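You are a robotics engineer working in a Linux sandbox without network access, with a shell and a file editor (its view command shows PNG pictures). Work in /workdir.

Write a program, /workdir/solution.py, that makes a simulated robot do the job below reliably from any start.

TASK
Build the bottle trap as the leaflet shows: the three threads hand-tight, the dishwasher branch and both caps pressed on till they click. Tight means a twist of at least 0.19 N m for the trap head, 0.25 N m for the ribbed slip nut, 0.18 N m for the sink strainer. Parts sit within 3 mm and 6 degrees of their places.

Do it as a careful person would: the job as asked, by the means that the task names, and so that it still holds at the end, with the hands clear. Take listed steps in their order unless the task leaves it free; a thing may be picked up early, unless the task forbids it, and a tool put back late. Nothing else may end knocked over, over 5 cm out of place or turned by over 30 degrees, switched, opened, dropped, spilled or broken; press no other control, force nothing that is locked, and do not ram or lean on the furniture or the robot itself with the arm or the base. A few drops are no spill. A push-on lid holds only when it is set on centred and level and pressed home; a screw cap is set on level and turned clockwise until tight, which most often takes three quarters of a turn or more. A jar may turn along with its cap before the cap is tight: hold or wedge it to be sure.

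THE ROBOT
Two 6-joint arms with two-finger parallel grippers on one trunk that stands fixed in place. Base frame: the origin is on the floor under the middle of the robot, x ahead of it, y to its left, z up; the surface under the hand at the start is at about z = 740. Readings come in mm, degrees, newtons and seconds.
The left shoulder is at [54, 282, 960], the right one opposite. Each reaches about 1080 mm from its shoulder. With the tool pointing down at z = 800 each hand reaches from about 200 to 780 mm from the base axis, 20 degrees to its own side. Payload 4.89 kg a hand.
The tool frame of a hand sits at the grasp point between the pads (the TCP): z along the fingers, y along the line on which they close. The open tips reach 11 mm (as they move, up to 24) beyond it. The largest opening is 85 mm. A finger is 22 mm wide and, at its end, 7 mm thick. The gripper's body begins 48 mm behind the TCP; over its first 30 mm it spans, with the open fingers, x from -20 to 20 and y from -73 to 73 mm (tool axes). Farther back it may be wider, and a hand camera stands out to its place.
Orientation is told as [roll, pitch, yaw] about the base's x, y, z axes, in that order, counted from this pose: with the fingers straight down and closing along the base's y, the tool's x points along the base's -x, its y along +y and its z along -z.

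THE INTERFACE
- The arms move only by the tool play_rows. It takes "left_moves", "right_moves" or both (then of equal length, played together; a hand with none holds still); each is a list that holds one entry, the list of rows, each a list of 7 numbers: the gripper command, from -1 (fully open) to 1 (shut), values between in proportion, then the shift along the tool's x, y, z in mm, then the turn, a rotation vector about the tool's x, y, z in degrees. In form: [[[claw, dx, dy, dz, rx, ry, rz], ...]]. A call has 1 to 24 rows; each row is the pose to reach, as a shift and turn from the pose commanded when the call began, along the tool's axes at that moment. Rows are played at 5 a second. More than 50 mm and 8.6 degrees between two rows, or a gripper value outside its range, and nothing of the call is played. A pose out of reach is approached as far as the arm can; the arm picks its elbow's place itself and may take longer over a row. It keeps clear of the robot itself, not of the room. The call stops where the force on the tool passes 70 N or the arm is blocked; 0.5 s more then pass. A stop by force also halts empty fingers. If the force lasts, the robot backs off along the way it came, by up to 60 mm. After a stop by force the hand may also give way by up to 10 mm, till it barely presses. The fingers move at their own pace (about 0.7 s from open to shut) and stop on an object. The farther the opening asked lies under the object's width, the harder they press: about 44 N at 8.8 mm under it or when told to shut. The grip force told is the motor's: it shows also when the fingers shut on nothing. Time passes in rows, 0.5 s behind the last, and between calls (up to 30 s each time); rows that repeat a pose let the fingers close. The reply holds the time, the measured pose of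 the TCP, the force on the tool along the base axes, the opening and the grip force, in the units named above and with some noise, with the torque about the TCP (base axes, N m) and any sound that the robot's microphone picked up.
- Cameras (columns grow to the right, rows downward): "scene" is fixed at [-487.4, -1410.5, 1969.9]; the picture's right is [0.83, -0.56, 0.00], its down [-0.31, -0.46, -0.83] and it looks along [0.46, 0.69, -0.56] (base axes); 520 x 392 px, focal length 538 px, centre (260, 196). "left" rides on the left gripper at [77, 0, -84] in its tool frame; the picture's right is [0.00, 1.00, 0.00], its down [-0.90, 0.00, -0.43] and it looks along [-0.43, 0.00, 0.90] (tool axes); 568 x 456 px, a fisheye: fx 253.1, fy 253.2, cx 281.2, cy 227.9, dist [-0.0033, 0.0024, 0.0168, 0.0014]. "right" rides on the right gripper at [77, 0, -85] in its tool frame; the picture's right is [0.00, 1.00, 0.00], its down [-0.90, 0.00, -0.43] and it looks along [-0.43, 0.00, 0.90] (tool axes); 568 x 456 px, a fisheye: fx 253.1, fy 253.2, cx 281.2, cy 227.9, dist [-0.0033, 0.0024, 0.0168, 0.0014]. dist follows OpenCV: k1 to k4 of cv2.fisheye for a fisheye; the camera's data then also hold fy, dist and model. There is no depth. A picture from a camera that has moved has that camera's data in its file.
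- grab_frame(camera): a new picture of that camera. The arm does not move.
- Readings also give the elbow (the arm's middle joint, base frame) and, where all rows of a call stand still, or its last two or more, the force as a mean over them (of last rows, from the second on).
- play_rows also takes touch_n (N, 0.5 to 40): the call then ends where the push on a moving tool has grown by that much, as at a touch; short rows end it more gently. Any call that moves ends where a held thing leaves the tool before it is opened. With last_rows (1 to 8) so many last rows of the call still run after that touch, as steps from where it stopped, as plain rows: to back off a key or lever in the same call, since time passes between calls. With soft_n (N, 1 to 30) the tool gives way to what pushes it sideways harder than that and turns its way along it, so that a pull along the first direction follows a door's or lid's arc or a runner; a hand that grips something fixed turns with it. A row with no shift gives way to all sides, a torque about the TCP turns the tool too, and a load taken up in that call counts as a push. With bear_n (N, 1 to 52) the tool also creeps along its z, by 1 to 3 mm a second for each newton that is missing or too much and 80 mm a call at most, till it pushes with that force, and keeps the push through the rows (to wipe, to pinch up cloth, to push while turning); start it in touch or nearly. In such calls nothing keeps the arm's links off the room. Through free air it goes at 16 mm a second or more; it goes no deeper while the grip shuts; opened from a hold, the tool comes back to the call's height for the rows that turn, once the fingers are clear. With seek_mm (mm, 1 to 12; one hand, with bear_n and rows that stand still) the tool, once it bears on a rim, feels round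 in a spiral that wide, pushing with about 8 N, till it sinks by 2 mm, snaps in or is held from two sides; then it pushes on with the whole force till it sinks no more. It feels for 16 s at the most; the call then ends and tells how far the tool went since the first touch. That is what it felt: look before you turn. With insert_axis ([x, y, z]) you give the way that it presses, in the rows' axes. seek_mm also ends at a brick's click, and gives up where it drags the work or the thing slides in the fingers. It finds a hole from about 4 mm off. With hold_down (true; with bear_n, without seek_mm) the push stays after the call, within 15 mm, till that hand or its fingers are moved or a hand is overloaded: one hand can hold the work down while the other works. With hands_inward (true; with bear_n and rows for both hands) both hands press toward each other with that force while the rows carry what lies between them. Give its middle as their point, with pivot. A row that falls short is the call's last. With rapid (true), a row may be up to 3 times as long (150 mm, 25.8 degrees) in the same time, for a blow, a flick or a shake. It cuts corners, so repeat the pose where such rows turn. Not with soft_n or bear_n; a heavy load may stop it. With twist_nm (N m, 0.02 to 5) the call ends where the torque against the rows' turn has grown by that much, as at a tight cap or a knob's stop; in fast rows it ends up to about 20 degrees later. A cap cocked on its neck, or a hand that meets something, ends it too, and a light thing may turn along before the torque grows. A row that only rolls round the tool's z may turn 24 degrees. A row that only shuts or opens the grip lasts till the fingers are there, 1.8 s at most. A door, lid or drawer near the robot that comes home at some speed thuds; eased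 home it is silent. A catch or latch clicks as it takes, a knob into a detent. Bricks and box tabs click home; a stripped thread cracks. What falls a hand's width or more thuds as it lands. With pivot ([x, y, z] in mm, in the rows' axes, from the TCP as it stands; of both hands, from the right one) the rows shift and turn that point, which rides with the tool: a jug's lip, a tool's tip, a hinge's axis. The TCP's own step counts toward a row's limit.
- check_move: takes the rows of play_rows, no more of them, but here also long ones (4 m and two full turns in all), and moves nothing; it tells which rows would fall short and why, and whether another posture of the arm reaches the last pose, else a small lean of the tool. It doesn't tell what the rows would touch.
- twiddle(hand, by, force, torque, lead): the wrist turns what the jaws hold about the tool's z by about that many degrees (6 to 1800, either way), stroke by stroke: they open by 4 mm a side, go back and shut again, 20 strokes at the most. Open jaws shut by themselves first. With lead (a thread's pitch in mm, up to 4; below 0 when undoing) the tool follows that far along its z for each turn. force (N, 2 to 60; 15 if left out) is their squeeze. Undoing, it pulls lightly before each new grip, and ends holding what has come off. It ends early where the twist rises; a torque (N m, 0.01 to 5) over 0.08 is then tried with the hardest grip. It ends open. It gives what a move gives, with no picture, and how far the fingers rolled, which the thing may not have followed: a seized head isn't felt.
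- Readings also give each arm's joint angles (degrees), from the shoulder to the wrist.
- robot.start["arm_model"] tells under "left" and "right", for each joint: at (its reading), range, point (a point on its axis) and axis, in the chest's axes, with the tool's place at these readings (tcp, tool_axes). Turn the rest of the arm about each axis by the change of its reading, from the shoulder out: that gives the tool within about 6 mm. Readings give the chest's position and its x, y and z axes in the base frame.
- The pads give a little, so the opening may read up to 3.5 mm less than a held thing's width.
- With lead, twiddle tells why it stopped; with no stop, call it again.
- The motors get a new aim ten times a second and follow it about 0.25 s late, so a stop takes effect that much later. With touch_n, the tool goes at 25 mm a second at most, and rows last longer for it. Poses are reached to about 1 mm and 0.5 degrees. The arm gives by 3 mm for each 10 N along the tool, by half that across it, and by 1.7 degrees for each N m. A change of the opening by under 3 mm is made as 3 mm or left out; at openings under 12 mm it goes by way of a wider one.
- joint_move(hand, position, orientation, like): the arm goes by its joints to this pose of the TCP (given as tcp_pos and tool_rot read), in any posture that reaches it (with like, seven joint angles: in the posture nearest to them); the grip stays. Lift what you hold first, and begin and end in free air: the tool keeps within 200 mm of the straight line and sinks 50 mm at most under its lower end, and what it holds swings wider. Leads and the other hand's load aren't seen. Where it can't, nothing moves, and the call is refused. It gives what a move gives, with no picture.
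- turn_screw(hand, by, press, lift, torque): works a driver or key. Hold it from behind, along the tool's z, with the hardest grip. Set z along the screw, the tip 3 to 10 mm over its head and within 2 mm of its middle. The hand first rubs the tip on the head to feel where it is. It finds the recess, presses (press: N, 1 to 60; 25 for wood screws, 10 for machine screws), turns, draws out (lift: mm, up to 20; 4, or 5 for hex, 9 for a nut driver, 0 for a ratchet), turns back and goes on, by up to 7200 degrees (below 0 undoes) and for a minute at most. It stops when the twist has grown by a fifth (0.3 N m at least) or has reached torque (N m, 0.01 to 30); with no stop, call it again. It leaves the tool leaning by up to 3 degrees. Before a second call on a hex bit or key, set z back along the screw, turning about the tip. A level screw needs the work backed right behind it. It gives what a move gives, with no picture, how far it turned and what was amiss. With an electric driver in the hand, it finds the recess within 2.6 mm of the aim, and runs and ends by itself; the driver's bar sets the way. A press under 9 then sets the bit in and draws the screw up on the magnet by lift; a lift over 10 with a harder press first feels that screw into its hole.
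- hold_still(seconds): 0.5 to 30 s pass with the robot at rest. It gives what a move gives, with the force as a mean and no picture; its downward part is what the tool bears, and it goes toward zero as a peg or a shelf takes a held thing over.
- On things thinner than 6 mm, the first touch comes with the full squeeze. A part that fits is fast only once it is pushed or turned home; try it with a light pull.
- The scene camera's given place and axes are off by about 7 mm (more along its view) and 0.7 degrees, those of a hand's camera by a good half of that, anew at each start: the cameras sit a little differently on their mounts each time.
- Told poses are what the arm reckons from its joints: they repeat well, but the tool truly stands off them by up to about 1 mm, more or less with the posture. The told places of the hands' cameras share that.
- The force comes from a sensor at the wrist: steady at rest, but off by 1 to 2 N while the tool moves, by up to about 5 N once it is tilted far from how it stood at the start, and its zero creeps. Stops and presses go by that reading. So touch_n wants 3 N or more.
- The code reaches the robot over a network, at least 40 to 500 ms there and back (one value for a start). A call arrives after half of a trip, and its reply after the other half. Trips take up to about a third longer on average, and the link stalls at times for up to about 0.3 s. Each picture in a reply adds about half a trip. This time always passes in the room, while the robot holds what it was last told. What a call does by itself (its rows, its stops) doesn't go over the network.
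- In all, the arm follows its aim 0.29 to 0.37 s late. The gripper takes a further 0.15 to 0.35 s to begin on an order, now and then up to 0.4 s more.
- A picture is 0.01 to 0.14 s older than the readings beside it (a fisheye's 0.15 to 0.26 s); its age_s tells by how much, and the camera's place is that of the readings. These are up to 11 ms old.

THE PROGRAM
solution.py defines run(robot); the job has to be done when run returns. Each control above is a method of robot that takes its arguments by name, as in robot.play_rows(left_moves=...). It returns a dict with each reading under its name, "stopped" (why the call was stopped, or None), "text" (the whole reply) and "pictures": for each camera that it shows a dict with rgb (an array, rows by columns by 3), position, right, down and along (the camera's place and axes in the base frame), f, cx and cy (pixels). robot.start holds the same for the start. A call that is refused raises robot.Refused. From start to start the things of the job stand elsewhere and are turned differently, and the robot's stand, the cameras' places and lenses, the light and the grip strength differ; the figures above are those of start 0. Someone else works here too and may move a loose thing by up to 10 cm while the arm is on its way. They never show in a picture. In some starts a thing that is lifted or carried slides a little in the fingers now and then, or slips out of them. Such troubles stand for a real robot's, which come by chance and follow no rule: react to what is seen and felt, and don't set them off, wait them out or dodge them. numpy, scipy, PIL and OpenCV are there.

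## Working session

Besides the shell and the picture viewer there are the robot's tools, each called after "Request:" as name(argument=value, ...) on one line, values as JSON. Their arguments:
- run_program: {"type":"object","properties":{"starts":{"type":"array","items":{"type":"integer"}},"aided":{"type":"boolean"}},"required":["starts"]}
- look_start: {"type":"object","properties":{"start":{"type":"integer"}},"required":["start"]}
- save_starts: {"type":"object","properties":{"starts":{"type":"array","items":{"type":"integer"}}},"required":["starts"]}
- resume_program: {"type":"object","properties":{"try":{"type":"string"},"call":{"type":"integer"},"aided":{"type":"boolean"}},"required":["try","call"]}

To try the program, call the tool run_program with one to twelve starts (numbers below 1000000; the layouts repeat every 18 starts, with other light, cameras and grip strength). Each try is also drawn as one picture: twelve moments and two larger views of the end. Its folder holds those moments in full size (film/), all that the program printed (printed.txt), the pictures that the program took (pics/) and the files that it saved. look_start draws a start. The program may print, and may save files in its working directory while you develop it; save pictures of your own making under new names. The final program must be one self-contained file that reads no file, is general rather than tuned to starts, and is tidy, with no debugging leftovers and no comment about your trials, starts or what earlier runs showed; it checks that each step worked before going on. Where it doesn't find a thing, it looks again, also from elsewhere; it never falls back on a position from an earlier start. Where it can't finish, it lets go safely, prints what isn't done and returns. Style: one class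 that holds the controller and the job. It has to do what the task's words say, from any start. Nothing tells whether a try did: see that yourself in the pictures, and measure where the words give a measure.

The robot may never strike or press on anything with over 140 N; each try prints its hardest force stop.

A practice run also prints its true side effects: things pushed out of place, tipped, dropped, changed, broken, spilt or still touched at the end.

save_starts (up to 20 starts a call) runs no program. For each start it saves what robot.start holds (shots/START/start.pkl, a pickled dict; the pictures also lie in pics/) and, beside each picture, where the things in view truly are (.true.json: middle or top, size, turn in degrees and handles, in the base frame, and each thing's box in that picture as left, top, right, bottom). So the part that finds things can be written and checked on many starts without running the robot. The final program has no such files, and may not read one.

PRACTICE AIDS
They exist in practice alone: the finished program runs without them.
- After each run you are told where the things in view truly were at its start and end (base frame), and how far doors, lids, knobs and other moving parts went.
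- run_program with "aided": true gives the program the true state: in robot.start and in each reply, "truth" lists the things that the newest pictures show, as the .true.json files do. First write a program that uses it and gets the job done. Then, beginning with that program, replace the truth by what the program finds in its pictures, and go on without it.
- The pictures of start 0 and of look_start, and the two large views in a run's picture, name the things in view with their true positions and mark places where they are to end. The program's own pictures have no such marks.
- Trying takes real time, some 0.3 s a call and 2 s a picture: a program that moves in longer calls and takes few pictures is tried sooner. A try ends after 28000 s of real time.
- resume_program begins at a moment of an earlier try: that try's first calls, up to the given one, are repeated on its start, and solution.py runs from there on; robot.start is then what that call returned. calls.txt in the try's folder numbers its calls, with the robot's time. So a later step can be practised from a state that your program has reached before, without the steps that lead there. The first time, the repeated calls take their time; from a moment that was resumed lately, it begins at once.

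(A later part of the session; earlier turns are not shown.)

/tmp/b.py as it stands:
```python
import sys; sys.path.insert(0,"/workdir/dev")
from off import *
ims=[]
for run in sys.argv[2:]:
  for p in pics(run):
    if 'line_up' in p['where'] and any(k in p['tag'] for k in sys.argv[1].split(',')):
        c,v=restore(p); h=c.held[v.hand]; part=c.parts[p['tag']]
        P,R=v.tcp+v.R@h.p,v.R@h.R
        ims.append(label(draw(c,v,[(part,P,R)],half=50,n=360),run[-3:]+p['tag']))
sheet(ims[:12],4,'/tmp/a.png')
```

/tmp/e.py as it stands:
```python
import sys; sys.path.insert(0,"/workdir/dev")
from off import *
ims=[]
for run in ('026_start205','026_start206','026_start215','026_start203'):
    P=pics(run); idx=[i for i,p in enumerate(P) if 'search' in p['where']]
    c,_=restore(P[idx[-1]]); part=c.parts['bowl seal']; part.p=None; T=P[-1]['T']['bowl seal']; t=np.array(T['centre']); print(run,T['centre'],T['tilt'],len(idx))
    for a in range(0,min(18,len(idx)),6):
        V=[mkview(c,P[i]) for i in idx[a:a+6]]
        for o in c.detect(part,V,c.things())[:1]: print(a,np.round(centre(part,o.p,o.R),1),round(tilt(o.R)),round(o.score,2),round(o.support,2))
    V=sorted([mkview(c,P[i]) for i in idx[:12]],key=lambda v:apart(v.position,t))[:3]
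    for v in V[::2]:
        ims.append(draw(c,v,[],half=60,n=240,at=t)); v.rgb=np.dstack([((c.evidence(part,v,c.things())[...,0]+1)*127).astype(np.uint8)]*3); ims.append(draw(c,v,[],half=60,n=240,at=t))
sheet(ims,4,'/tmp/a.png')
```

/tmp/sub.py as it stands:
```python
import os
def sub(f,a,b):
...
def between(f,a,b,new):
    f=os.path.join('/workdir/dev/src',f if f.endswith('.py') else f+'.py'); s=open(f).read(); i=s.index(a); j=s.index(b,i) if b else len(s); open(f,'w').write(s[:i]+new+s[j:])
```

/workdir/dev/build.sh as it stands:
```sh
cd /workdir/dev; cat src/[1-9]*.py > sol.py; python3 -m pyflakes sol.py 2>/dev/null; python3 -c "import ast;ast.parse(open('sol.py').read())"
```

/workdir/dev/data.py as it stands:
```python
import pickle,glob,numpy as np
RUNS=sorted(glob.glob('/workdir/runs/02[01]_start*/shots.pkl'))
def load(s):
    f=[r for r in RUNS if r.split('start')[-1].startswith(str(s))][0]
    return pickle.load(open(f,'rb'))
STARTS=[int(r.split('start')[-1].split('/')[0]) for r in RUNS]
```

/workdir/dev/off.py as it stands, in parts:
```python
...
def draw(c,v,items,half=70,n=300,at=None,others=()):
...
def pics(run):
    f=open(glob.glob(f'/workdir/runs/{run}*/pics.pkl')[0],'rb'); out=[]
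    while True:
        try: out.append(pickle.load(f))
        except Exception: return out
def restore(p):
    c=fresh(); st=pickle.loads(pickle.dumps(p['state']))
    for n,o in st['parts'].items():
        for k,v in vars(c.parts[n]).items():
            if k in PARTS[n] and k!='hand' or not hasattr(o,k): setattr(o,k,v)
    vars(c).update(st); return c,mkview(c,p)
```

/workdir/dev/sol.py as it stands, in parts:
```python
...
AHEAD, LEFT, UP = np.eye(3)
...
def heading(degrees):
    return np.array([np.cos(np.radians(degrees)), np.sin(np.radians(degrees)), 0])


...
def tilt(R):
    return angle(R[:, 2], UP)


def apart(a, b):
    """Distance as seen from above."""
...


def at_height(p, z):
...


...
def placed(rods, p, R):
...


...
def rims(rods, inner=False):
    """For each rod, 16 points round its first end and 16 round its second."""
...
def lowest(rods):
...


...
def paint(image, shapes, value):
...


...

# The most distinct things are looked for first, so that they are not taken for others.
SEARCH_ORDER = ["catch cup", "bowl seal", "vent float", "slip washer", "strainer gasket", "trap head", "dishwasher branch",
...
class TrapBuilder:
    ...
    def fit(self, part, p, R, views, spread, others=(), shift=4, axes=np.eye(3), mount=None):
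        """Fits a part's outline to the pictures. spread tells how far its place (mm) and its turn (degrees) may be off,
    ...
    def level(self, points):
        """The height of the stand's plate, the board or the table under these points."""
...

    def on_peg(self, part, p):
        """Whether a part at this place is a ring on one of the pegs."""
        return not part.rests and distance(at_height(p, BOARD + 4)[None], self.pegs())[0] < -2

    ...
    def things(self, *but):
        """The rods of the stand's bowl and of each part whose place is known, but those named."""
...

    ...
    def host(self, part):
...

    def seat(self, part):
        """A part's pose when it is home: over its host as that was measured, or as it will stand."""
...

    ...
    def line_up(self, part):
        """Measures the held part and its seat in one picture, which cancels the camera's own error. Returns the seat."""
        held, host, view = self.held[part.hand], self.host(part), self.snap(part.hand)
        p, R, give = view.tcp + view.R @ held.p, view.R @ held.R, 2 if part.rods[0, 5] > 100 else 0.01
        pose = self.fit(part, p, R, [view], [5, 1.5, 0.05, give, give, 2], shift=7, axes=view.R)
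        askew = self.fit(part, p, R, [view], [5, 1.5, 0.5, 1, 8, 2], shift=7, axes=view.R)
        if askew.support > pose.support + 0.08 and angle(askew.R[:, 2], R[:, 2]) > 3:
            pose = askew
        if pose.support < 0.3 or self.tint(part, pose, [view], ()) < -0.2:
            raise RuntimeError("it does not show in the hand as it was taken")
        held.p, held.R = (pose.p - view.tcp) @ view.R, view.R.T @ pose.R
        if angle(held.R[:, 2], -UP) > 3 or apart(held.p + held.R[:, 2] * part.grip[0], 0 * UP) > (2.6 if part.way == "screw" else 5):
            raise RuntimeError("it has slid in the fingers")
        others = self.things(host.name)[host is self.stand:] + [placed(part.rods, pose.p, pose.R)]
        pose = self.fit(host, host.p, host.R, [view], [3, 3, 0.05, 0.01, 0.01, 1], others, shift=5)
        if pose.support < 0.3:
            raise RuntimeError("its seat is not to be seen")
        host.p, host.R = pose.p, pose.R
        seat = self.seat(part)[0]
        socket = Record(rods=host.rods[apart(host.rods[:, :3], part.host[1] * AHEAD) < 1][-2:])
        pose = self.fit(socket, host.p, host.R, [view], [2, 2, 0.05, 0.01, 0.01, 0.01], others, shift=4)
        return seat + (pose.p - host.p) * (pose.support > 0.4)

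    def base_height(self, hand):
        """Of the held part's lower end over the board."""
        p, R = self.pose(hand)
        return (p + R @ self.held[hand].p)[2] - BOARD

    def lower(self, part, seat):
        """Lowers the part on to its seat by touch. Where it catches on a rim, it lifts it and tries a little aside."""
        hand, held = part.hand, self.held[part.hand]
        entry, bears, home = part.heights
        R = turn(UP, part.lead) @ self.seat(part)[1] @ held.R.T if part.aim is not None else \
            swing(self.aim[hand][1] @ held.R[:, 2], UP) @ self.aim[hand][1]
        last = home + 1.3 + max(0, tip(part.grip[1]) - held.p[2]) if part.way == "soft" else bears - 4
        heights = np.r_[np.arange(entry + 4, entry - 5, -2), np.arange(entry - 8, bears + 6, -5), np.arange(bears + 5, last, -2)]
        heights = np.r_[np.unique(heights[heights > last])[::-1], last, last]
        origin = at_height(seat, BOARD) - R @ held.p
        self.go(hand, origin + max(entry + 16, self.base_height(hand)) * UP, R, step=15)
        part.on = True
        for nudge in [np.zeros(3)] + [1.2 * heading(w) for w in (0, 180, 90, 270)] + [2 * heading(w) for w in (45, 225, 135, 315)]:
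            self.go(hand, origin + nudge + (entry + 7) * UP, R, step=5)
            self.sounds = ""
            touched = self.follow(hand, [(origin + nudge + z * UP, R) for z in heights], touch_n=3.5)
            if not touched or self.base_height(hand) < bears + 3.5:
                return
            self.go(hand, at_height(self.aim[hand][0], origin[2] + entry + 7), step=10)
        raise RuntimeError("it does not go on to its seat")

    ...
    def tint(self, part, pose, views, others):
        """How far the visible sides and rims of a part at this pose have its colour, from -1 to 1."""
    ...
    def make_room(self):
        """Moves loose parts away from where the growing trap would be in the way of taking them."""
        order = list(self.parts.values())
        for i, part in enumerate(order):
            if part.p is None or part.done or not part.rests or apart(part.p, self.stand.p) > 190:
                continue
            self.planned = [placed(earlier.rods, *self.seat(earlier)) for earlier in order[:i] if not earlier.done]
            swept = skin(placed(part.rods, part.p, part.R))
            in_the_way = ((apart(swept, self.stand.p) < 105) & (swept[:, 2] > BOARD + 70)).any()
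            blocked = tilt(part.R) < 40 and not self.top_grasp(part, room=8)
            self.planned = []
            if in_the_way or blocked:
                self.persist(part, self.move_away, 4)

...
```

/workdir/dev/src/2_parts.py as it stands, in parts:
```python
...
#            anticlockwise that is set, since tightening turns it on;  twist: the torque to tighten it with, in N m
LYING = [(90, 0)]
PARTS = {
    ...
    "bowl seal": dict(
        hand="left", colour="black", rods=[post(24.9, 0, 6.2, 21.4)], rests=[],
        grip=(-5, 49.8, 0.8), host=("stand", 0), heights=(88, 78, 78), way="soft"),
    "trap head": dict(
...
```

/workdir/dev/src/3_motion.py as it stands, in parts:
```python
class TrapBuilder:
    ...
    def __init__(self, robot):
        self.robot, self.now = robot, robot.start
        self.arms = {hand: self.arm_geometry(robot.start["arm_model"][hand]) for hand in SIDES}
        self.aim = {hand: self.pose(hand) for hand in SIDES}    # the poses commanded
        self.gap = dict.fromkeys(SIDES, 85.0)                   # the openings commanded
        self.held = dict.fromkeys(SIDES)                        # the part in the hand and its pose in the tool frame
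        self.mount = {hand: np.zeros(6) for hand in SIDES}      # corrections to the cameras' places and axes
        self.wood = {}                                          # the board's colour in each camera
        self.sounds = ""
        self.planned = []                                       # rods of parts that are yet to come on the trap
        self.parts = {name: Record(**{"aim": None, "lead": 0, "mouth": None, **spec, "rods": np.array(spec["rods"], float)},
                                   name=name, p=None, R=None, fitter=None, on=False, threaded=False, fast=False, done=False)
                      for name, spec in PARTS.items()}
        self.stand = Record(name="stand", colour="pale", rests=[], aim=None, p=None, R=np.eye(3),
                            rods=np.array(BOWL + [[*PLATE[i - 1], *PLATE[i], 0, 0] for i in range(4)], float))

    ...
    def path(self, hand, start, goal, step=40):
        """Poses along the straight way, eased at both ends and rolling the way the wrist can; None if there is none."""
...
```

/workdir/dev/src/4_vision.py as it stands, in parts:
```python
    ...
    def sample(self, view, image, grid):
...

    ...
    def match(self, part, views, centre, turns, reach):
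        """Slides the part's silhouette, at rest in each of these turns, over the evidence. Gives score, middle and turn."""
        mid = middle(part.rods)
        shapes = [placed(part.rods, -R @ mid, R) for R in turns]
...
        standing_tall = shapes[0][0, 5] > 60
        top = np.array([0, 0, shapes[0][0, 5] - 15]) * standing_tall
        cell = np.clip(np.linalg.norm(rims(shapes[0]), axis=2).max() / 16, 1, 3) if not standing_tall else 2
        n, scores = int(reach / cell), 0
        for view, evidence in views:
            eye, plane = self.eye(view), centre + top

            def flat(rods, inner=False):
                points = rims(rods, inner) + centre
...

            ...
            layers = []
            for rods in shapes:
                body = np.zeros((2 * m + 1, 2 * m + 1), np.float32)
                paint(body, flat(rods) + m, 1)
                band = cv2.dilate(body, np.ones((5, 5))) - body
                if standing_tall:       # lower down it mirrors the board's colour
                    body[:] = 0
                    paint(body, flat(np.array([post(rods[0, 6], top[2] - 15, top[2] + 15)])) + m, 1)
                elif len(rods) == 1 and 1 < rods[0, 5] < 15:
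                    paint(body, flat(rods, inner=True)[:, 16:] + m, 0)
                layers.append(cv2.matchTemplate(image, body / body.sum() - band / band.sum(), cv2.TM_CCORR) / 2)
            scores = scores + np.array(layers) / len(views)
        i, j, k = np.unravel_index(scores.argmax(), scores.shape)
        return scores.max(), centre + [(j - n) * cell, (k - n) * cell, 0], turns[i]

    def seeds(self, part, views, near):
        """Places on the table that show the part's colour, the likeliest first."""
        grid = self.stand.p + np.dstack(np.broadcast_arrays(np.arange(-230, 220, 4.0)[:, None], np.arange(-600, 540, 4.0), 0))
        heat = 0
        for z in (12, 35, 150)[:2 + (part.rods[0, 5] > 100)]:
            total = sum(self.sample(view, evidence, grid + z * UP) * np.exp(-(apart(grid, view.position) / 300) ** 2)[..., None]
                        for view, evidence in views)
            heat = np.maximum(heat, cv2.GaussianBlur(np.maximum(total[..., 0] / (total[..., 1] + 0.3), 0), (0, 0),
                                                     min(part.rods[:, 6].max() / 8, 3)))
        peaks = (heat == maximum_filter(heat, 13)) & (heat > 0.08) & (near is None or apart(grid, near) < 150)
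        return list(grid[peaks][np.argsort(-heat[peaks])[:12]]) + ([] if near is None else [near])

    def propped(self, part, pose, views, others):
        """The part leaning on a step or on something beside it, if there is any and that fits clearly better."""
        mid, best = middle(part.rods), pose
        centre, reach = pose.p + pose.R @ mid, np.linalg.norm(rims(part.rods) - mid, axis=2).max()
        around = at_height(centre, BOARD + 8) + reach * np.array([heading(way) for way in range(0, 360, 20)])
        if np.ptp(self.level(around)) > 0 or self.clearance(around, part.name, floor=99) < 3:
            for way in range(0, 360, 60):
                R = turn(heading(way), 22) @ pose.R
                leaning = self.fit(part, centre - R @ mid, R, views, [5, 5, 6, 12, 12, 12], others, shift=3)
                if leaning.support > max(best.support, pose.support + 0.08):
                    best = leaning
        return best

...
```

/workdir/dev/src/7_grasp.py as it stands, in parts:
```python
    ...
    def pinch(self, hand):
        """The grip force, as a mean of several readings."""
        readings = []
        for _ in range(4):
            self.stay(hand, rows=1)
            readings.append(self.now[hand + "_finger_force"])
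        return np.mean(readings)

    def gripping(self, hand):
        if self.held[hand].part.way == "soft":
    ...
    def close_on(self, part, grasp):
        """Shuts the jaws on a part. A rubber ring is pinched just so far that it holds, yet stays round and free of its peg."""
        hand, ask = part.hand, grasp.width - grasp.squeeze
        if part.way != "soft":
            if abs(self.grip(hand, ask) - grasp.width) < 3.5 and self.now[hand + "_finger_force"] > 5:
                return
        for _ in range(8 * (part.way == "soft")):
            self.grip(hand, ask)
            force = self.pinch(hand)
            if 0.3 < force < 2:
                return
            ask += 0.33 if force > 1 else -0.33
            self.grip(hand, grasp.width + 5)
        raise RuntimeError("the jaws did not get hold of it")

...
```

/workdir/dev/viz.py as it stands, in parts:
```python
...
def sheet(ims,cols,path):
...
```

View /tmp/a.png

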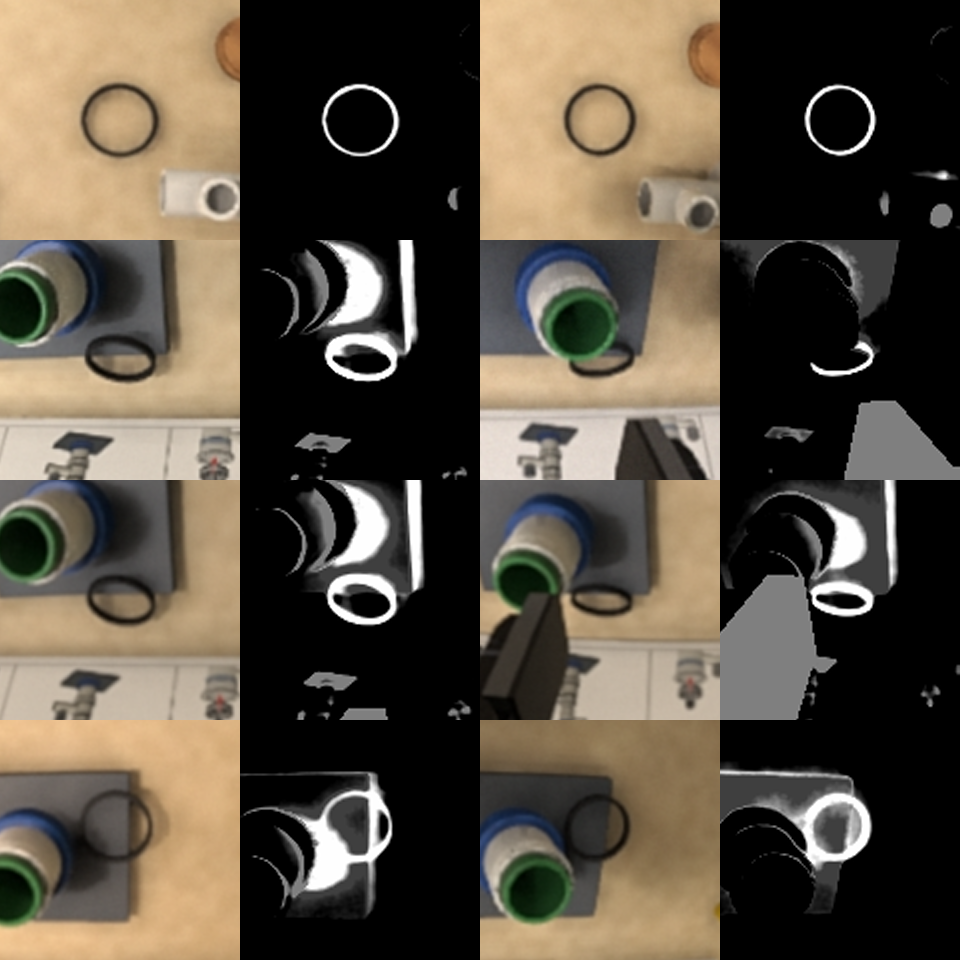

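```bash
cd /workdir; cat > /tmp/p3.py <<'E'
import sys; sys.path.insert(0,'/tmp')
from sub import *
import re
s=open('/workdir/dev/src/2_parts.py').read(); s=s.replace('rests=[],\n        grip','rests=LEANING,\n        grip').replace('LYING = [(90, 0)]','LYING, LEANING = [(90, 0)], [(28, 0)]'); open('/workdir/dev/src/2_parts.py','w').write(s)
sub('2_parts','name=name, p=None,','name=name, ring=spec["rests"] is LEANING, p=None,')
sub('2_parts','colour="pale", rests=[], aim=None, p=None','colour="pale", p=None')
sub('5_room','return not part.rests and distance','return part.ring and distance')
sub('9_job','or not part.rests or','or part.ring or')
sub('4_vision','''        centre = at_height(centre, self.level(centre) - lowest(shapes[0]) + 8 * self.on_peg(part, centre))
''','''        ground = self.level(centre + rims(shapes[0])).min() if part.ring and tilt(turns[0]) > 1 else self.level(centre)
        centre = at_height(centre, ground - lowest(shapes[0]) + 8 * self.on_peg(part, centre))
''')
sub('4_vision','''            elif len(rods) == 1 and 1 < rods[0, 5] < 15:
                    paint(body, flat(rods, inner=True)[:, 16:] + m, 0)
'''.replace('            elif','                elif'),'''                elif len(rods) == 1 and 1 < rods[0, 5] < 15:
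                    paint(body, flat(rods, inner=True)[:, 16:] + m, 0)
''')
between('4_vision','    def seeds(','    def propped(','''    def seeds(self, part, views, near):
        """Places on the table that show the part's colour, for a ring all round them, the likeliest first."""
        grid = self.stand.p + np.dstack(np.broadcast_arrays(np.arange(-230, 220, 4.0)[:, None], np.arange(-600, 540, 4.0), 0))
        heat, radii = 0, 4 * np.hypot(*np.mgrid[-8:9, -8:9])
        wall = abs(radii - part.rods[0, 6] + 4) < 5
        kernel = 2 * wall / wall.sum() - ~wall / (~wall).sum()
        for z in (4, 12) if part.ring else (12, 35, 150)[:2 + (part.rods[0, 5] > 100)]:
            total = sum(self.sample(view, evidence, grid + z * UP) * np.exp(-(apart(grid, view.position) / 300) ** 2)[..., None]
                        for view, evidence in views)
            share = total[..., 0] / (total[..., 1] + 0.3)
            heat = np.maximum(heat, cv2.filter2D(share + 1, -1, kernel) - 1 if False else
                              cv2.filter2D(np.maximum(share + 0.5, 0), -1, kernel) if part.ring else
                              cv2.GaussianBlur(np.maximum(share, 0), (0, 0), min(part.rods[:, 6].max() / 8, 3)))
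        peaks = (heat == maximum_filter(heat, 13)) & (heat > 0.08) & (near is None or apart(grid, near) < 150)
        return list(grid[peaks][np.argsort(-heat[peaks])[:12]]) + ([] if near is None else [near])

'''.replace('''cv2.filter2D(share + 1, -1, kernel) - 1 if False else
                              ''','').replace('share + 0.5','share'))
sub('7_grasp','''            if 0.3 < force < 2:
                return
            ask += 0.33 if force > 1 else -0.33
''','''            if 0.22 < force < 0.7:
                return
            ask += 0.33 * ((force > 1.2) - (force < 0.5) * 1)
''')
sub('7_grasp','range(8 * (part.way','range(16 * (part.way')
sub('7_grasp','''            readings.append(self.now[hand + "_finger_force"])
''','''            readings.append(self.now[hand + "_finger_force"])
            if readings[0] > 1.3:
                break
''')
E
python3 /tmp/p3.py; sed -i 's/((force > 1.2) - (force < 0.5) \* 1)/(int(force > 1.2) - int(force < 0.5))/' dev/src/7_grasp.py; sh dev/build.sh; grep -n "elif len(rods) == 1" -B6 -A3 dev/src/4_vision.py; sed -i '/V=sorted/,$d' /tmp/e.py; sed -i 's/for k,v in vars(c.parts\[n\]).items():/for k,v in vars(c.parts[n]).items():/' dev/off.py; python3 /tmp/e.py
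```

```text
150-                body = np.zeros((2 * m + 1, 2 * m + 1), np.float32)
151-                paint(body, flat(rods) + m, 1)
152-                band = cv2.dilate(body, np.ones((5, 5))) - body
153-                if standing_tall:       # lower down it mirrors the board's colour
154-                    body[:] = 0
155-                    paint(body, flat(np.array([post(rods[0, 6], top[2] - 15, top[2] + 15)])) + m, 1)
156:                elif len(rods) == 1 and 1 < rods[0, 5] < 15:
157-                    paint(body, flat(rods, inner=True)[:, 16:] + m, 0)
158-                layers.append(cv2.matchTemplate(image, body / body.sum() - band / band.sum(), cv2.TM_CCORR) / 2)
159-            scores = scores + np.array(layers) / len(views)
026_start205 [600.0, 114.0, 755.0] 0 36
0 [689.5 -18.6 766.4] 0 0.21 0.35
6 [688.8 -16.3 776. ] 33 0.32 0.49
12 [677.5 -14.2 783. ] 30 0.25 0.34
026_start206 [691.0, 87.0, 769.0] 145 36
0 [690.9  87.5 768.7] 36 0.4 0.82
6 [690.3  87.8 770. ] 36 0.46 0.71
12 [691.5  86.6 767.1] 36 0.55 0.87
026_start215 [794.0, 181.0, 767.0] 150 30
0 [793.4 180.9 764. ] 39 0.36 0.67
6 [795.5 181.2 765.4] 31 0.49 0.87
12 [795.7 180.8 765.2] 31 0.48 0.75
026_start203 [576.0, 65.0, 769.0] 180 18
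0 [444.8 252.6 761.4] 20 0.52 0.65
6 [566.7  62.  765.3] 0 0.45 0.74
12 [577.2  66.2 765.5] 0 0.46 0.73Traceback (most recent call last):
  File "/tmp/p3.py", line 5, in <module>
    sub('2_parts','name=name, p=None,','name=name, ring=spec["rests"] is LEANING, p=None,')
    ~~~^^^^^^^^^^^^^^^^^^^^^^^^^^^^^^^^^^^^^^^^^^^^^^^^^^^^^^^^^^^^^^^^^^^^^^^^^^^^^^^^^^^^
  File "/tmp/sub.py", line 3, in sub
    f=os.path.join('/workdir/dev/src',f if f.endswith('.py') else f+'.py'); s=open(f).read(); assert s.count(a)==1,(f,s.count(a),a); open(f,'w').write(s.replace(a,b))
                                                                                                     ^^^^^^^^^^^^^
AssertionError: ('/workdir/dev/src/2_parts.py', 0, 'name=name, p=None,')
```

```bash
cd /workdir; for s in 198 207 208; do echo $s; awk '/^== /{p=($0~/tube/)} p' runs/026_start$s/log.txt | cut -c1-130 | head -17; done; python3 /tmp/b.py "tube" 026_start198 026_start207 026_start208 2>&1 | tail -1; sed -i 's/sheet(ims\[:12\],4/sheet(ims[::max(1,len(ims)\/\/6)][:8],4/; s/half=50,n=360/half=int(__import__("os").environ.get("H",50)),n=380/' /tmp/b.py; H=130 python3 /tmp/b.py "tube" 026_start198 026_start207 026_start208
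```

```text
198
== dip tube call 292 pic 47 t=530.5
  located q=0.73+0.79 err=-0.7,0.0,0.5 t90/90
  grip room=12 slant=50 w=32.0 g=31.3/30.8 F=-0.5,1.8,1.1
  put down dip tube -150,-15,0 lean 0 dz=0.4
  located q=0.50+0.90 err=-1.1,0.1,0.5 t0/180
  grip room=20 slant=0 w=32.0 g=32.0/30.0 F=-0.6,0.0,0.6
  lineup held d=0.0,0.0,0.0 tilt=0.0 true d=-1,-0,-0 t180 seat d=0.0,0.0 sup=0.75,0.86,0.82,0.81 tint=-0.37
!! The dip tube: it does not show in the hand as it was taken.
  put down dip tube -150,-15,0 lean 0 dz=-0.4
  located q=0.33+0.88 err=-1.0,-0.5,0.6 t0/180
  grip room=20 slant=0 w=32.0 g=32.0/30.0 F=0.3,-0.4,0.3
  lineup held d=0.0,0.0,0.0 tilt=0.0 true d=1,-1,0 t180 seat d=0.0,0.0 sup=0.85,0.88,0.78,0.77 tint=-0.36
!! The dip tube: it does not show in the hand as it was taken.
  put down dip tube -150,-15,0 lean 0 dz=0.8
  located q=0.33+0.87 err=-0.7,-0.1,0.8 t0/180
  grip room=20 slant=0 w=32.0 g=32.0/29.9 F=-0.1,-0.2,0.3
  lineup held d=0.0,0.0,0.0 tilt=0.0 true d=0,-1,1 t180 seat d=0.0,0.0 sup=0.87,0.86,0.77,0.75 tint=-0.34
207
== dip tube call 307 pic 53 t=618.4
  located q=0.76+0.80 err=0.3,-0.3,0.2 t90/90
  grip room=12 slant=70 w=32.0 g=31.1/43.5 F=-0.6,-0.3,0.3
  put down dip tube -150,-15,0 lean 0 dz=0.6
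  located q=0.66+0.86 err=-0.2,1.6,0.6 t0/180
  grip room=20 slant=0 w=32.0 g=31.5/43.4 F=-0.4,-0.6,-0.2
  lineup held d=0.0,0.0,0.0 tilt=0.0 true d=0,-0,2 t180 seat d=0.0,0.0 sup=0.74,0.88,0.71,0.72 tint=-0.39
!! The dip tube: it does not show in the hand as it was taken.
  put down dip tube -150,-15,0 lean 0 dz=2.1
  located q=0.35+0.81 err=0.1,1.1,0.6 t0/180
  grip room=20 slant=0 w=32.0 g=31.8/43.0 F=-0.2,-0.2,0.0
  lineup held d=0.0,0.0,0.0 tilt=0.0 true d=-1,0,1 t180 seat d=0.0,0.0 sup=0.72,0.80,0.79,0.81 tint=-0.29
!! The dip tube: it does not show in the hand as it was taken.
  put down dip tube -150,-15,0 lean 0 dz=0.2
  located q=0.34+0.79 err=0.2,1.1,0.6 t0/180
  grip room=20 slant=0 w=32.0 g=31.5/42.8 F=-0.1,-0.1,-0.1
  lineup held d=0.0,0.0,0.0 tilt=0.0 true d=-1,0,0 t180 seat d=0.0,0.0 sup=0.74,0.77,0.82,0.84 tint=-0.33
208
== dip tube call 287 pic 47 t=520.8
  located q=0.56+0.84 err=-0.5,-0.9,0.5 t0/0
  grip room=20 slant=0 w=32.0 g=31.7/41.8 F=0.3,0.4,-0.4
  lineup held d=0.6,0.6,-0.0 tilt=0.5 true d=1,1,-0 t1 seat d=-4.4,2.2 sup=0.81,0.82,0.80,0.78 tint=0.61
  lowered z=141.8 want 25 touch F=0.3,0.6,0.1 
  lowered z=142.0 want 25 touch F=-0.2,0.7,0.2 
  lowered z=141.9 want 25 touch F=0.4,0.9,0.2 
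  lowered z=141.9 want 25 touch F=0.0,0.6,0.0 
  lowered z=142.1 want 25 touch F=-0.2,0.6,0.2 
  lowered z=141.8 want 25 touch F=0.2,0.6,-0.2 
  lowered z=142.0 want 25 touch F=0.6,0.7,0.1 
  lowered z=142.0 want 25 touch F=0.2,0.6,-0.4 
  lowered z=142.0 want 25 touch F=0.7,0.4,-0.2 
!! The dip tube: it does not go on to its seat.
  put down dip tube -165,-315,-0 lean 0 dz=0.0
  located q=0.77+0.88 err=-0.1,-0.0,0.5 t0/0
  grip room=20 slant=0 w=32.0 g=31.7/41.8 F=0.0,0.6,-0.2
```

View /tmp/a.png

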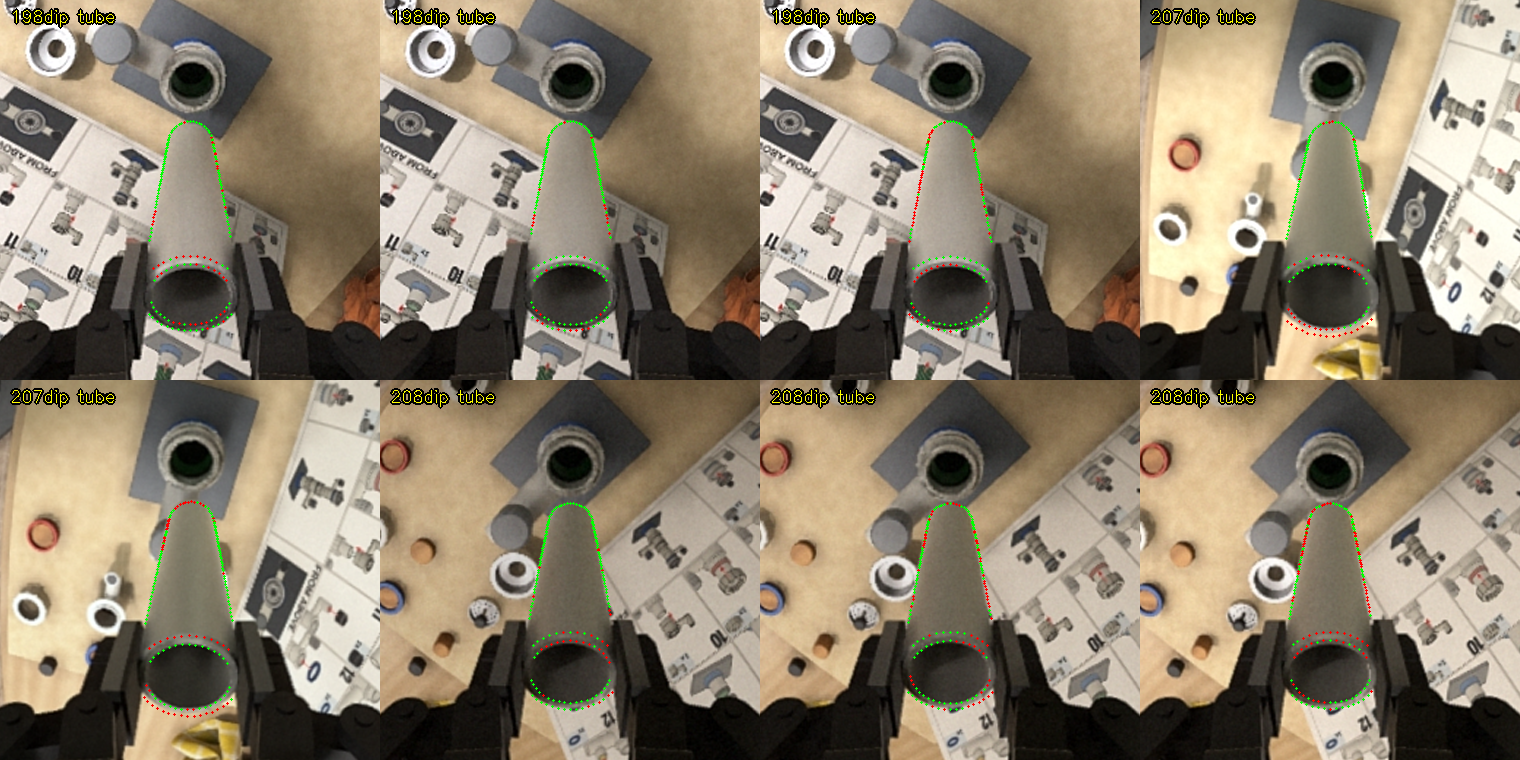

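```bash
cd /workdir; sed -i "s/sub('2_parts','name=name, p=None,','name=name, ring=spec\[\"rests\"\] is LEANING, p=None,')/sub('2_parts','name=name, p=None, R=None, fitter=None,','name=name, ring=spec[\"rests\"] is LEANING, p=None, R=None, fitter=None,\\\\n                                  ')/; /^s=open/d" /tmp/p3.py; grep -n "name=name" -B1 -A3 dev/src/2_parts.py; grep -h lineup runs/026_start208/log.txt | tail -10 | cut -c1-120;  cat > /tmp/f.py <<'E'
import sys; sys.path.insert(0,"/workdir/dev")
from off import *
ims=[]
L=[p for p in pics('026_start208') if 'line_up' in p['where'] and p['tag']=='dip tube']
for p in L[:4]:
    c,v=restore(p); host=c.parts['trap head']; print(np.round(host.p,1),c.mount['right'].round(1),v.T['trap head']['centre'])
    ims.append(draw(c,v,[(host,host.p,host.R)],half=50,n=380,at=host.p+60*UP))
for run in ('026_start198','026_start207'):
  for p in [p for p in pics(run) if 'look_at' in p['where'] and p['tag']=='dip tube'][:2]:
    c,v=restore(p); ims.append(draw(c,v,[],half=130,n=380,at=v.T['dip tube']['centre']))
sheet(ims,4,'/tmp/a.png')
E
python3 /tmp/f.py
```

```text
  lineup held d=0.6,0.6,-0.0 tilt=0.5 true d=1,1,-0 t1 seat d=-4.4,2.2 sup=0.81,0.82,0.80,0.78 tint=0.61
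  lineup held d=0.8,-0.3,0.0 tilt=0.5 true d=1,-0,1 t0 seat d=-2.4,3.4 sup=0.79,0.81,0.80,0.76 tint=0.57
  lineup held d=0.7,-0.6,0.0 tilt=0.4 true d=1,-0,1 t0 seat d=-3.0,3.6 sup=0.82,0.85,0.82,0.77 tint=0.62
  lineup held d=0.0,-1.0,0.0 tilt=0.3 true d=-0,-0,1 t0 seat d=-2.4,2.8 sup=0.81,0.83,0.79,0.79 tint=0.60
  lineup held d=0.6,-0.9,-0.0 tilt=0.5 true d=-0,-1,1 t1 seat d=-1.1,0.4 sup=0.81,0.82,0.78,0.76 tint=0.57
  lineup held d=0.7,-0.9,0.0 tilt=0.3 true d=-0,0,-0 t0 seat d=-0.3,0.1 sup=0.81,0.83,0.77,0.76 tint=0.50
  lineup held d=0.9,-0.6,-0.0 tilt=0.6 true d=-0,-1,0 t0 seat d=0.1,0.2 sup=0.82,0.82,0.77,0.74 tint=0.57
  lineup held d=0.7,0.2,0.0 tilt=0.4 true d=0,-0,1 t0 seat d=-0.4,-0.3 sup=0.78,0.79,0.73,0.67 tint=0.57
  lineup held d=1.0,-0.8,-0.0 tilt=0.7 true d=0,-1,1 t1 seat d=0.5,0.3 sup=0.81,0.82,0.73,0.68 tint=0.60
  lineup held d=1.1,-1.1,-0.0 tilt=0.7 true d=0,-0,1 t1 seat d=-0.3,0.4 sup=0.81,0.85,0.76,0.70 tint=0.61
[735.9  51.  820.1] [ 1.2  2.1 -2.7  0.  -0.1 -0.2] [735.0, 18.0, 857.0]
[734.4  49.8 820.1] [ 1.2  2.1 -2.7  0.  -0.1 -0.2] [735.0, 18.0, 857.0]
[734.6  49.8 820.1] [ 1.2  2.1 -2.7  0.  -0.1 -0.2] [735.0, 18.0, 857.0]
[734.5  50.  820.1] [ 1.2  2.1 -2.7  0.  -0.1 -0.2] [735.0, 19.0, 857.0]
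```

View /tmp/a.png

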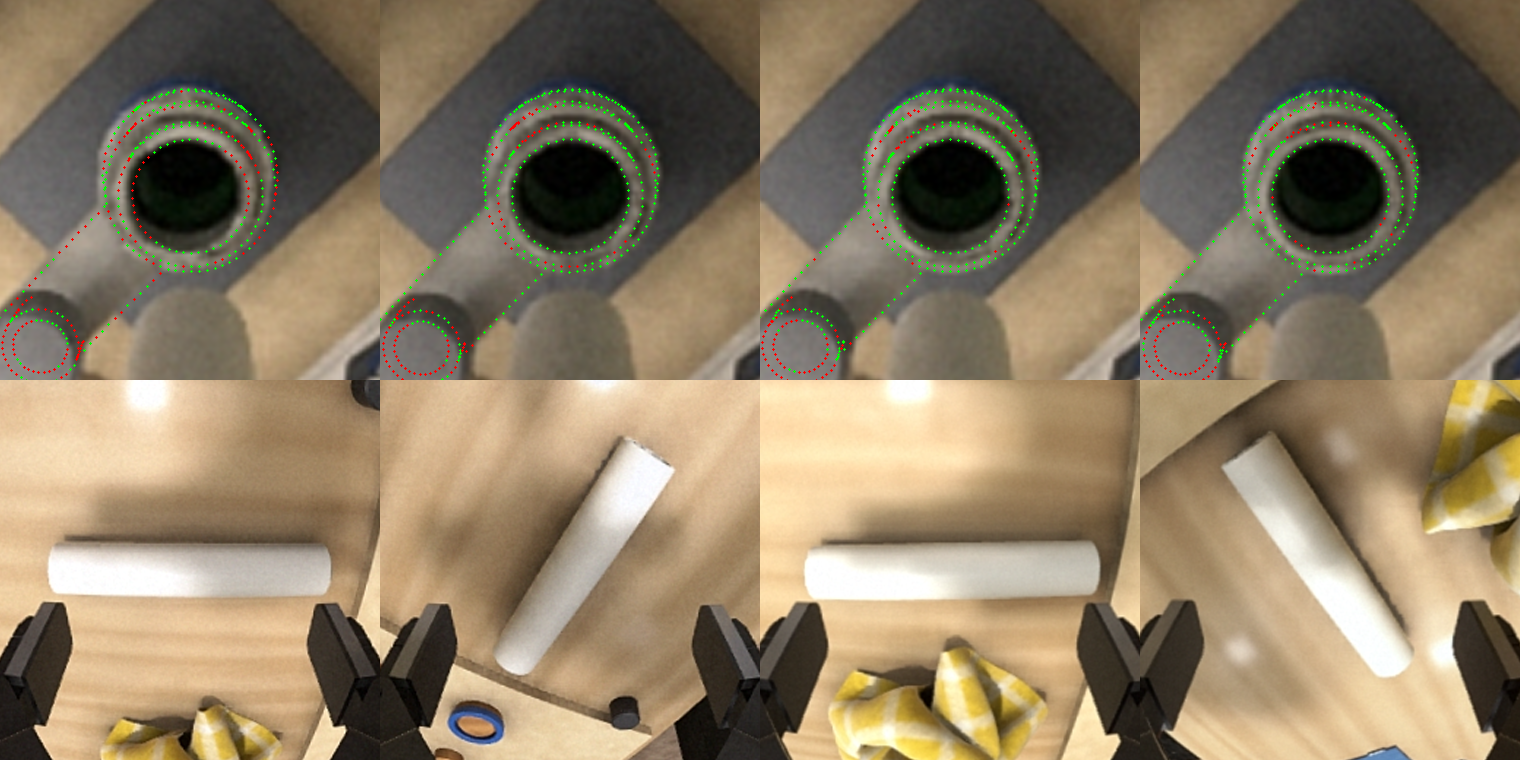

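```bash
cd /workdir; cat > /tmp/f.py <<'E'
import sys; sys.path.insert(0,"/workdir/dev")
from off import *
ims=[]
L=[p for p in pics('026_start208') if 'line_up' in p['where'] and p['tag']=='dip tube']
for p in L[::2]:
    c,v=restore(p); host=c.parts['trap head']; part=c.parts['dip tube']; c.snap=lambda h:v; c.tint=lambda *a:1
    a=host.p.copy(); s=c.line_up(part); h=c.held['right']
    print(a.round(1),host.p.round(1),round(tilt(host.R),2),'seat',s.round(1),'tube mid err',(v.tcp+v.R@(h.p+82.5*h.R[:,2])-v.T['dip tube']['centre']).round(1),v.T['trap head']['centre'],v.T['trap head']['tilt'],(v.R@h.R[:,2]).round(3),(v.R[:,2]).round(3))
E
python3 /tmp/f.py; cd dev/src; grep -n "name" 2_parts.py; grep -n "LEANING" 2_parts.py
```

```text
[735.9  51.  820.1] [734.4  49.8 820.1] 0.0 seat [731.5  53.1 777. ] tube mid err [-0.  -1.1  0.2] [735.0, 18.0, 857.0] 0 [-0.003 -0.008  1.   ] [ 0.  0. -1.]
[734.6  49.8 820.1] [734.5  50.  820.1] 0.0 seat [731.6  53.4 777. ] tube mid err [ 0.3 -0.6  0.9] [735.0, 18.0, 857.0] 0 [ 0.001 -0.002  1.   ] [ 0.005 -0.002 -1.   ]
[732.1  53.  820.1] [731.3  53.5 820.1] 0.0 seat [731.1  53.4 777. ] tube mid err [-0.2  0.1  0.6] [735.0, 19.0, 857.0] 0 [ 0.012 -0.005  1.   ] [-0.004  0.001 -1.   ]
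[731.1  53.7 820.1] [731.3  53.7 820.1] 0.0 seat [731.2  53.9 777. ] tube mid err [0.1 0.2 0.2] [735.0, 19.0, 857.0] 0 [ 0.006 -0.008  1.   ] [ 0.001  0.001 -1.   ]
[731.3  53.8 820.1] [731.6  54.1 820.1] 0.0 seat [731.8  54.1 777. ] tube mid err [ 0.5 -0.4  0.5] [735.0, 19.0, 857.0] 0 [ 0.01  -0.008  1.   ] [ 0.001  0.001 -1.   ]
28:LYING, LEANING = [(90, 0)], [(28, 0)]
34:        hand="left", colour="black", rods=[post(24.9, 0, 6.2, 21.4)], rests=LEANING,
51:        hand="right", colour="red", rods=[post(20.2, 0, 8, 16.3)], rests=LEANING,
65:        hand="right", colour="blue", rods=[post(23.9, 0, 7, 17.6)], rests=LEANING,
```

```bash
cd /workdir; sed -i "s/sub('2_parts','name=name/sub('3_motion','name=name/; s/sub('2_parts','colour=\"pale\", rests/sub('3_motion','colour=\"pale\", rests/" /tmp/p3.py; grep -c "class TrapBuilder" dev/src/*.py | grep -v :0; python3 /tmp/p3.py; sh dev/build.sh; python3 /tmp/e.py; cat > /tmp/f.py <<'E'
import sys; sys.path.insert(0,"/workdir/dev")
from off import *
import collections
runs=[r.split('/')[-1] for r in sorted(glob.glob('/workdir/runs/02[36]_*'))]
V=[(5,3,4,2),(5,3,0,1),(2,2,1,1),(3,2,0,0)]; res=collections.defaultdict(list)
for run in runs:
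  seen=set()
  for p in pics(run):
    if 'line_up' in p['where'] and p['tag'] not in seen:
        seen.add(p['tag']); c,v=restore(p); part=c.parts[p['tag']]; host=c.host(part); h=c.held[v.hand]
        t=v.T.get(host.name if host is not c.stand else 'trap bowl stand')
        if not t: continue
        e0=(host.p if host is c.stand else centre(host,host.p,host.R))-t['centre']
        others=c.things(host.name)[host is c.stand:]+[placed(part.rods,v.tcp+v.R@h.p,v.R@h.R)]; row=[np.hypot(*e0[:2])]
        for s1,w1,s2,w2 in V:
            a=c.fit(host,host.p,host.R,[v],[w1,w1,.05,.01,.01,1],others,shift=s1); b=a
            if w2: b=c.fit(Record(rods=host.rods[apart(host.rods[:,:3],part.host[1]*AHEAD)<1][-2:]),a.p,a.R,[v],[w2,w2,.05,.01,.01,.01],others,shift=s2)
            row.append(np.hypot(*(e0+b.p-host.p)[:2]))
        res[part.name].append(row)
for k,r in res.items(): r=np.array(r); print(f'{k:18}',len(r),r.mean(0).round(1),r.max(0).round(1))
E
python3 /tmp/f.py
```

```text
dev/src/3_motion.py:1
026_start205 [600.0, 114.0, 755.0] 0 36
0 [599.7 113.8 752.9] 0 0.53 0.92
6 [599.9 113.7 753.1] 0 0.52 0.85
12 [599.5 113.5 753.5] 0 0.52 0.88
026_start206 [691.0, 87.0, 769.0] 145 36
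0 [690.8  87.5 768.7] 36 0.4 0.83
6 [690.3  87.7 769.7] 35 0.46 0.71
12 [687.9  88.3 768. ] 28 0.41 0.59
026_start215 [794.0, 181.0, 767.0] 150 30
0 [795.1 181.  765.8] 30 0.55 0.71
6 [795.2 181.3 765.7] 32 0.6 0.87
12 [795.6 180.8 765.2] 31 0.48 0.76
026_start203 [576.0, 65.0, 769.0] 180 18
0 [444.9 252.5 761.4] 0 0.63 0.67
6 [566.7  62.  765.5] 0 0.43 0.74
12 [577.3  66.1 765.6] 0 0.45 0.72
catch cup          14 [0.7 0.7 0.7 0.7 0.7] [1.3 1.4 1.3 1.4 1.4]
bowl seal          14 [0.7 0.8 0.8 0.8 0.8] [1.4 1.4 1.4 1.4 1.3]
trap head          9 [0.8 0.6 0.6 0.6 0.6] [1.3 1.7 1.7 1.7 1.7]
vent float         9 [0.7 0.9 0.9 0.9 0.9] [1.2 1.9 1.9 1.9 1.9]
vent cap           9 [0.9 1.1 1.  1.  1. ] [1.7 1.8 1.8 1.8 1.9]
dip tube           8 [1.  2.  1.5 0.9 0.9] [2.  5.2 5.3 1.8 1.5]
slip washer        5 [0.7 0.7 0.7 0.7 0.7] [1.  1.3 1.3 1.3 1.3]
ribbed slip nut    5 [0.7 0.7 0.7 0.7 0.7] [1.3 1.5 1.5 1.5 1.5]
dishwasher branch  5 [1.2 0.7 0.7 0.7 0.7] [3. 1. 1. 1. 1.]
spigot cap         4 [1.3 1.3 1.3 1.3 1.2] [1.6 2.  2.  2.  1.9]
strainer gasket    3 [0.8 0.9 0.9 0.9 0.9] [1.3 1.3 1.3 1.3 1.3]
sink strainer      3 [1.  0.8 0.6 0.7 0.5] [1.3 1.1 1.  1.  0.9]
strainer insert    3 [0.8 0.9 0.9 0.9 0.8] [0.9 1.7 1.7 1.5 1.6]
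```

```bash
cd /workdir; cat > /tmp/p4.py <<'E'
import sys; sys.path.insert(0,'/tmp')
from sub import *
between('8_mount','        pose = self.fit(host, host.p, host.R, [view], [3, 3, 0.05','    def base_height','''        for shift in (2, 8):
            pose = self.fit(host, host.p, host.R, [view], [shift, shift, 0.05, 0.01, 0.01, 1], others, shift=shift)
            if pose.support > 0.5 - shift / 50:
                host.p, host.R = pose.p, pose.R
                return self.seat(part)[0]
        raise RuntimeError("its seat is not to be seen")

''')
sub('8_mount','pose.support < 0.3 or self.tint(part, pose, [view], ()) < -0.2','pose.support < 0.3 or part.ring and self.tint(part, pose, [view], ()) < 0')
sub('8_mount','''[np.zeros(3)] + [1.2 * heading(w) for w in (0, 180, 90, 270)] + [2 * heading(w) for w in (45, 225, 135, 315)]:''','''NUDGES:''')
sub('2_parts','# The most distinct','''# Where to try, one after the other, when a part catches on the rim of its seat.
NUDGES = [0 * UP] + [1.2 * heading(way) for way in (0, 180, 90, 270)] + [2.1 * heading(way) for way in (45, 225, 135, 315)] + \\
         [3.2 * heading(way) for way in range(0, 360, 60)]

# The most distinct''')
E
python3 /tmp/p4.py; sh dev/build.sh; awk '/^== /{p=($0~/branch/)} p' runs/026_start200/log.txt | cut -c1-150 | head -40;  awk '/^== /{p=($0~/branch/)} p' runs/026_start210/log.txt | cut -c1-150 | head -40
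```

```text
== dishwasher branch call 410 pic 65 t=791.0
  located q=0.60+0.71 err=-0.4,-1.2,0.4 t0/0 y-148.9/31.0
  grip room=14 slant=0 w=47.8 g=48.0/27.7 F=0.9,0.3,0.8
  lineup held d=1.3,0.7,0.0 tilt=0.0 true d=1,-0,1 t0 seat d=0.3,0.2 sup=0.66,0.71,0.72,0.72 tint=0.71
  lowered z=173.9 want 173.2 touch F=1.0,0.3,1.6 
  push False tips=193.6
   STOP 460 stopped in row 2 (right hand): the held thing left the tool; the commanded pose is now the measured one
!! The dishwasher branch: it slipped out of the fingers.
  inspect False d=0.8,-0.2,0.4 t=0.2 sup=0.68 tint=0.70 err=18.4,-12.2,0.1 t0/0 y25.1/-90.0 [924.0, 978.0]
!! The dishwasher branch is not home yet.
  grip room=20 slant=0 w=47.8 g=48.0/30.7 F=0.1,0.0,1.4
  lineup held d=8.6,-0.6,-2.2 tilt=7.2 true d=14,17,2 t9 seat d=0.0,0.0 sup=0.77,0.64,0.22,0.40 tint=-0.05
!! The dishwasher branch: it has slid in the fingers.
   STOP 481 stopped in row 11 (right hand): the force on the tool passed its limit at 124 N (the readings are from after the stop); the commanded pose
   HEARD 481 : pop
!! The dishwasher branch: the arm was stopped: stopped in row 11 (right hand): the force on the tool passed its limit at 124 N (the readings are from 
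   STOP 483 stopped in row 5 (right hand): the force on the tool passed its limit at 76 N (the readings are from after the stop); the commanded pose i
!! The dishwasher branch: the arm was stopped: stopped in row 5 (right hand): the force on the tool passed its limit at 76 N (the readings are from af
   STOP 485 stopped in row 3 (right hand): the force on the tool passed its limit at 117 N (the readings are from after the stop); the commanded pose 
!! The dishwasher branch: the arm was stopped: stopped in row 3 (right hand): the force on the tool passed its limit at 117 N (the readings are from a
  put down dishwasher branch -15,150,0 lean 0 dz=75.6
!! Stopped: the dishwasher branch is not to be found.
!! Not done: dishwasher branch, spigot cap, strainer gasket, sink strainer, strainer insert.
end 600 1150.0 cpu 127
== dishwasher branch call 416 pic 65 t=811.6
  located q=0.71+0.68 err=-0.2,-0.7,0.6 t0/0 y-169.2/11.0
  grip room=19 slant=0 w=47.8 g=40.8/16.9 F=-0.2,0.9,9.0
!! The dishwasher branch: the jaws did not get hold of it.
  located q=0.61+0.75 err=-0.6,-1.0,0.3 t0/0 y-167.7/12.0
  grip room=17 slant=0 w=47.8 g=47.7/30.1 F=-0.3,-0.1,0.9
  lineup held d=0.8,0.7,-0.0 tilt=0.0 true d=1,1,1 t0 seat d=0.1,0.4 sup=0.64,0.64,0.80,0.80 tint=0.71
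  lowered z=173.6 want 173.2 touch F=-0.8,-0.1,0.7 
  push True tips=211.6
  inspect True d=0.8,-0.9,0.1 t=0.3 sup=0.66 tint=0.57 err=-0.0,-1.2,0.0 t0/0 y92.3/-87.0 [924.0, 978.0]
```

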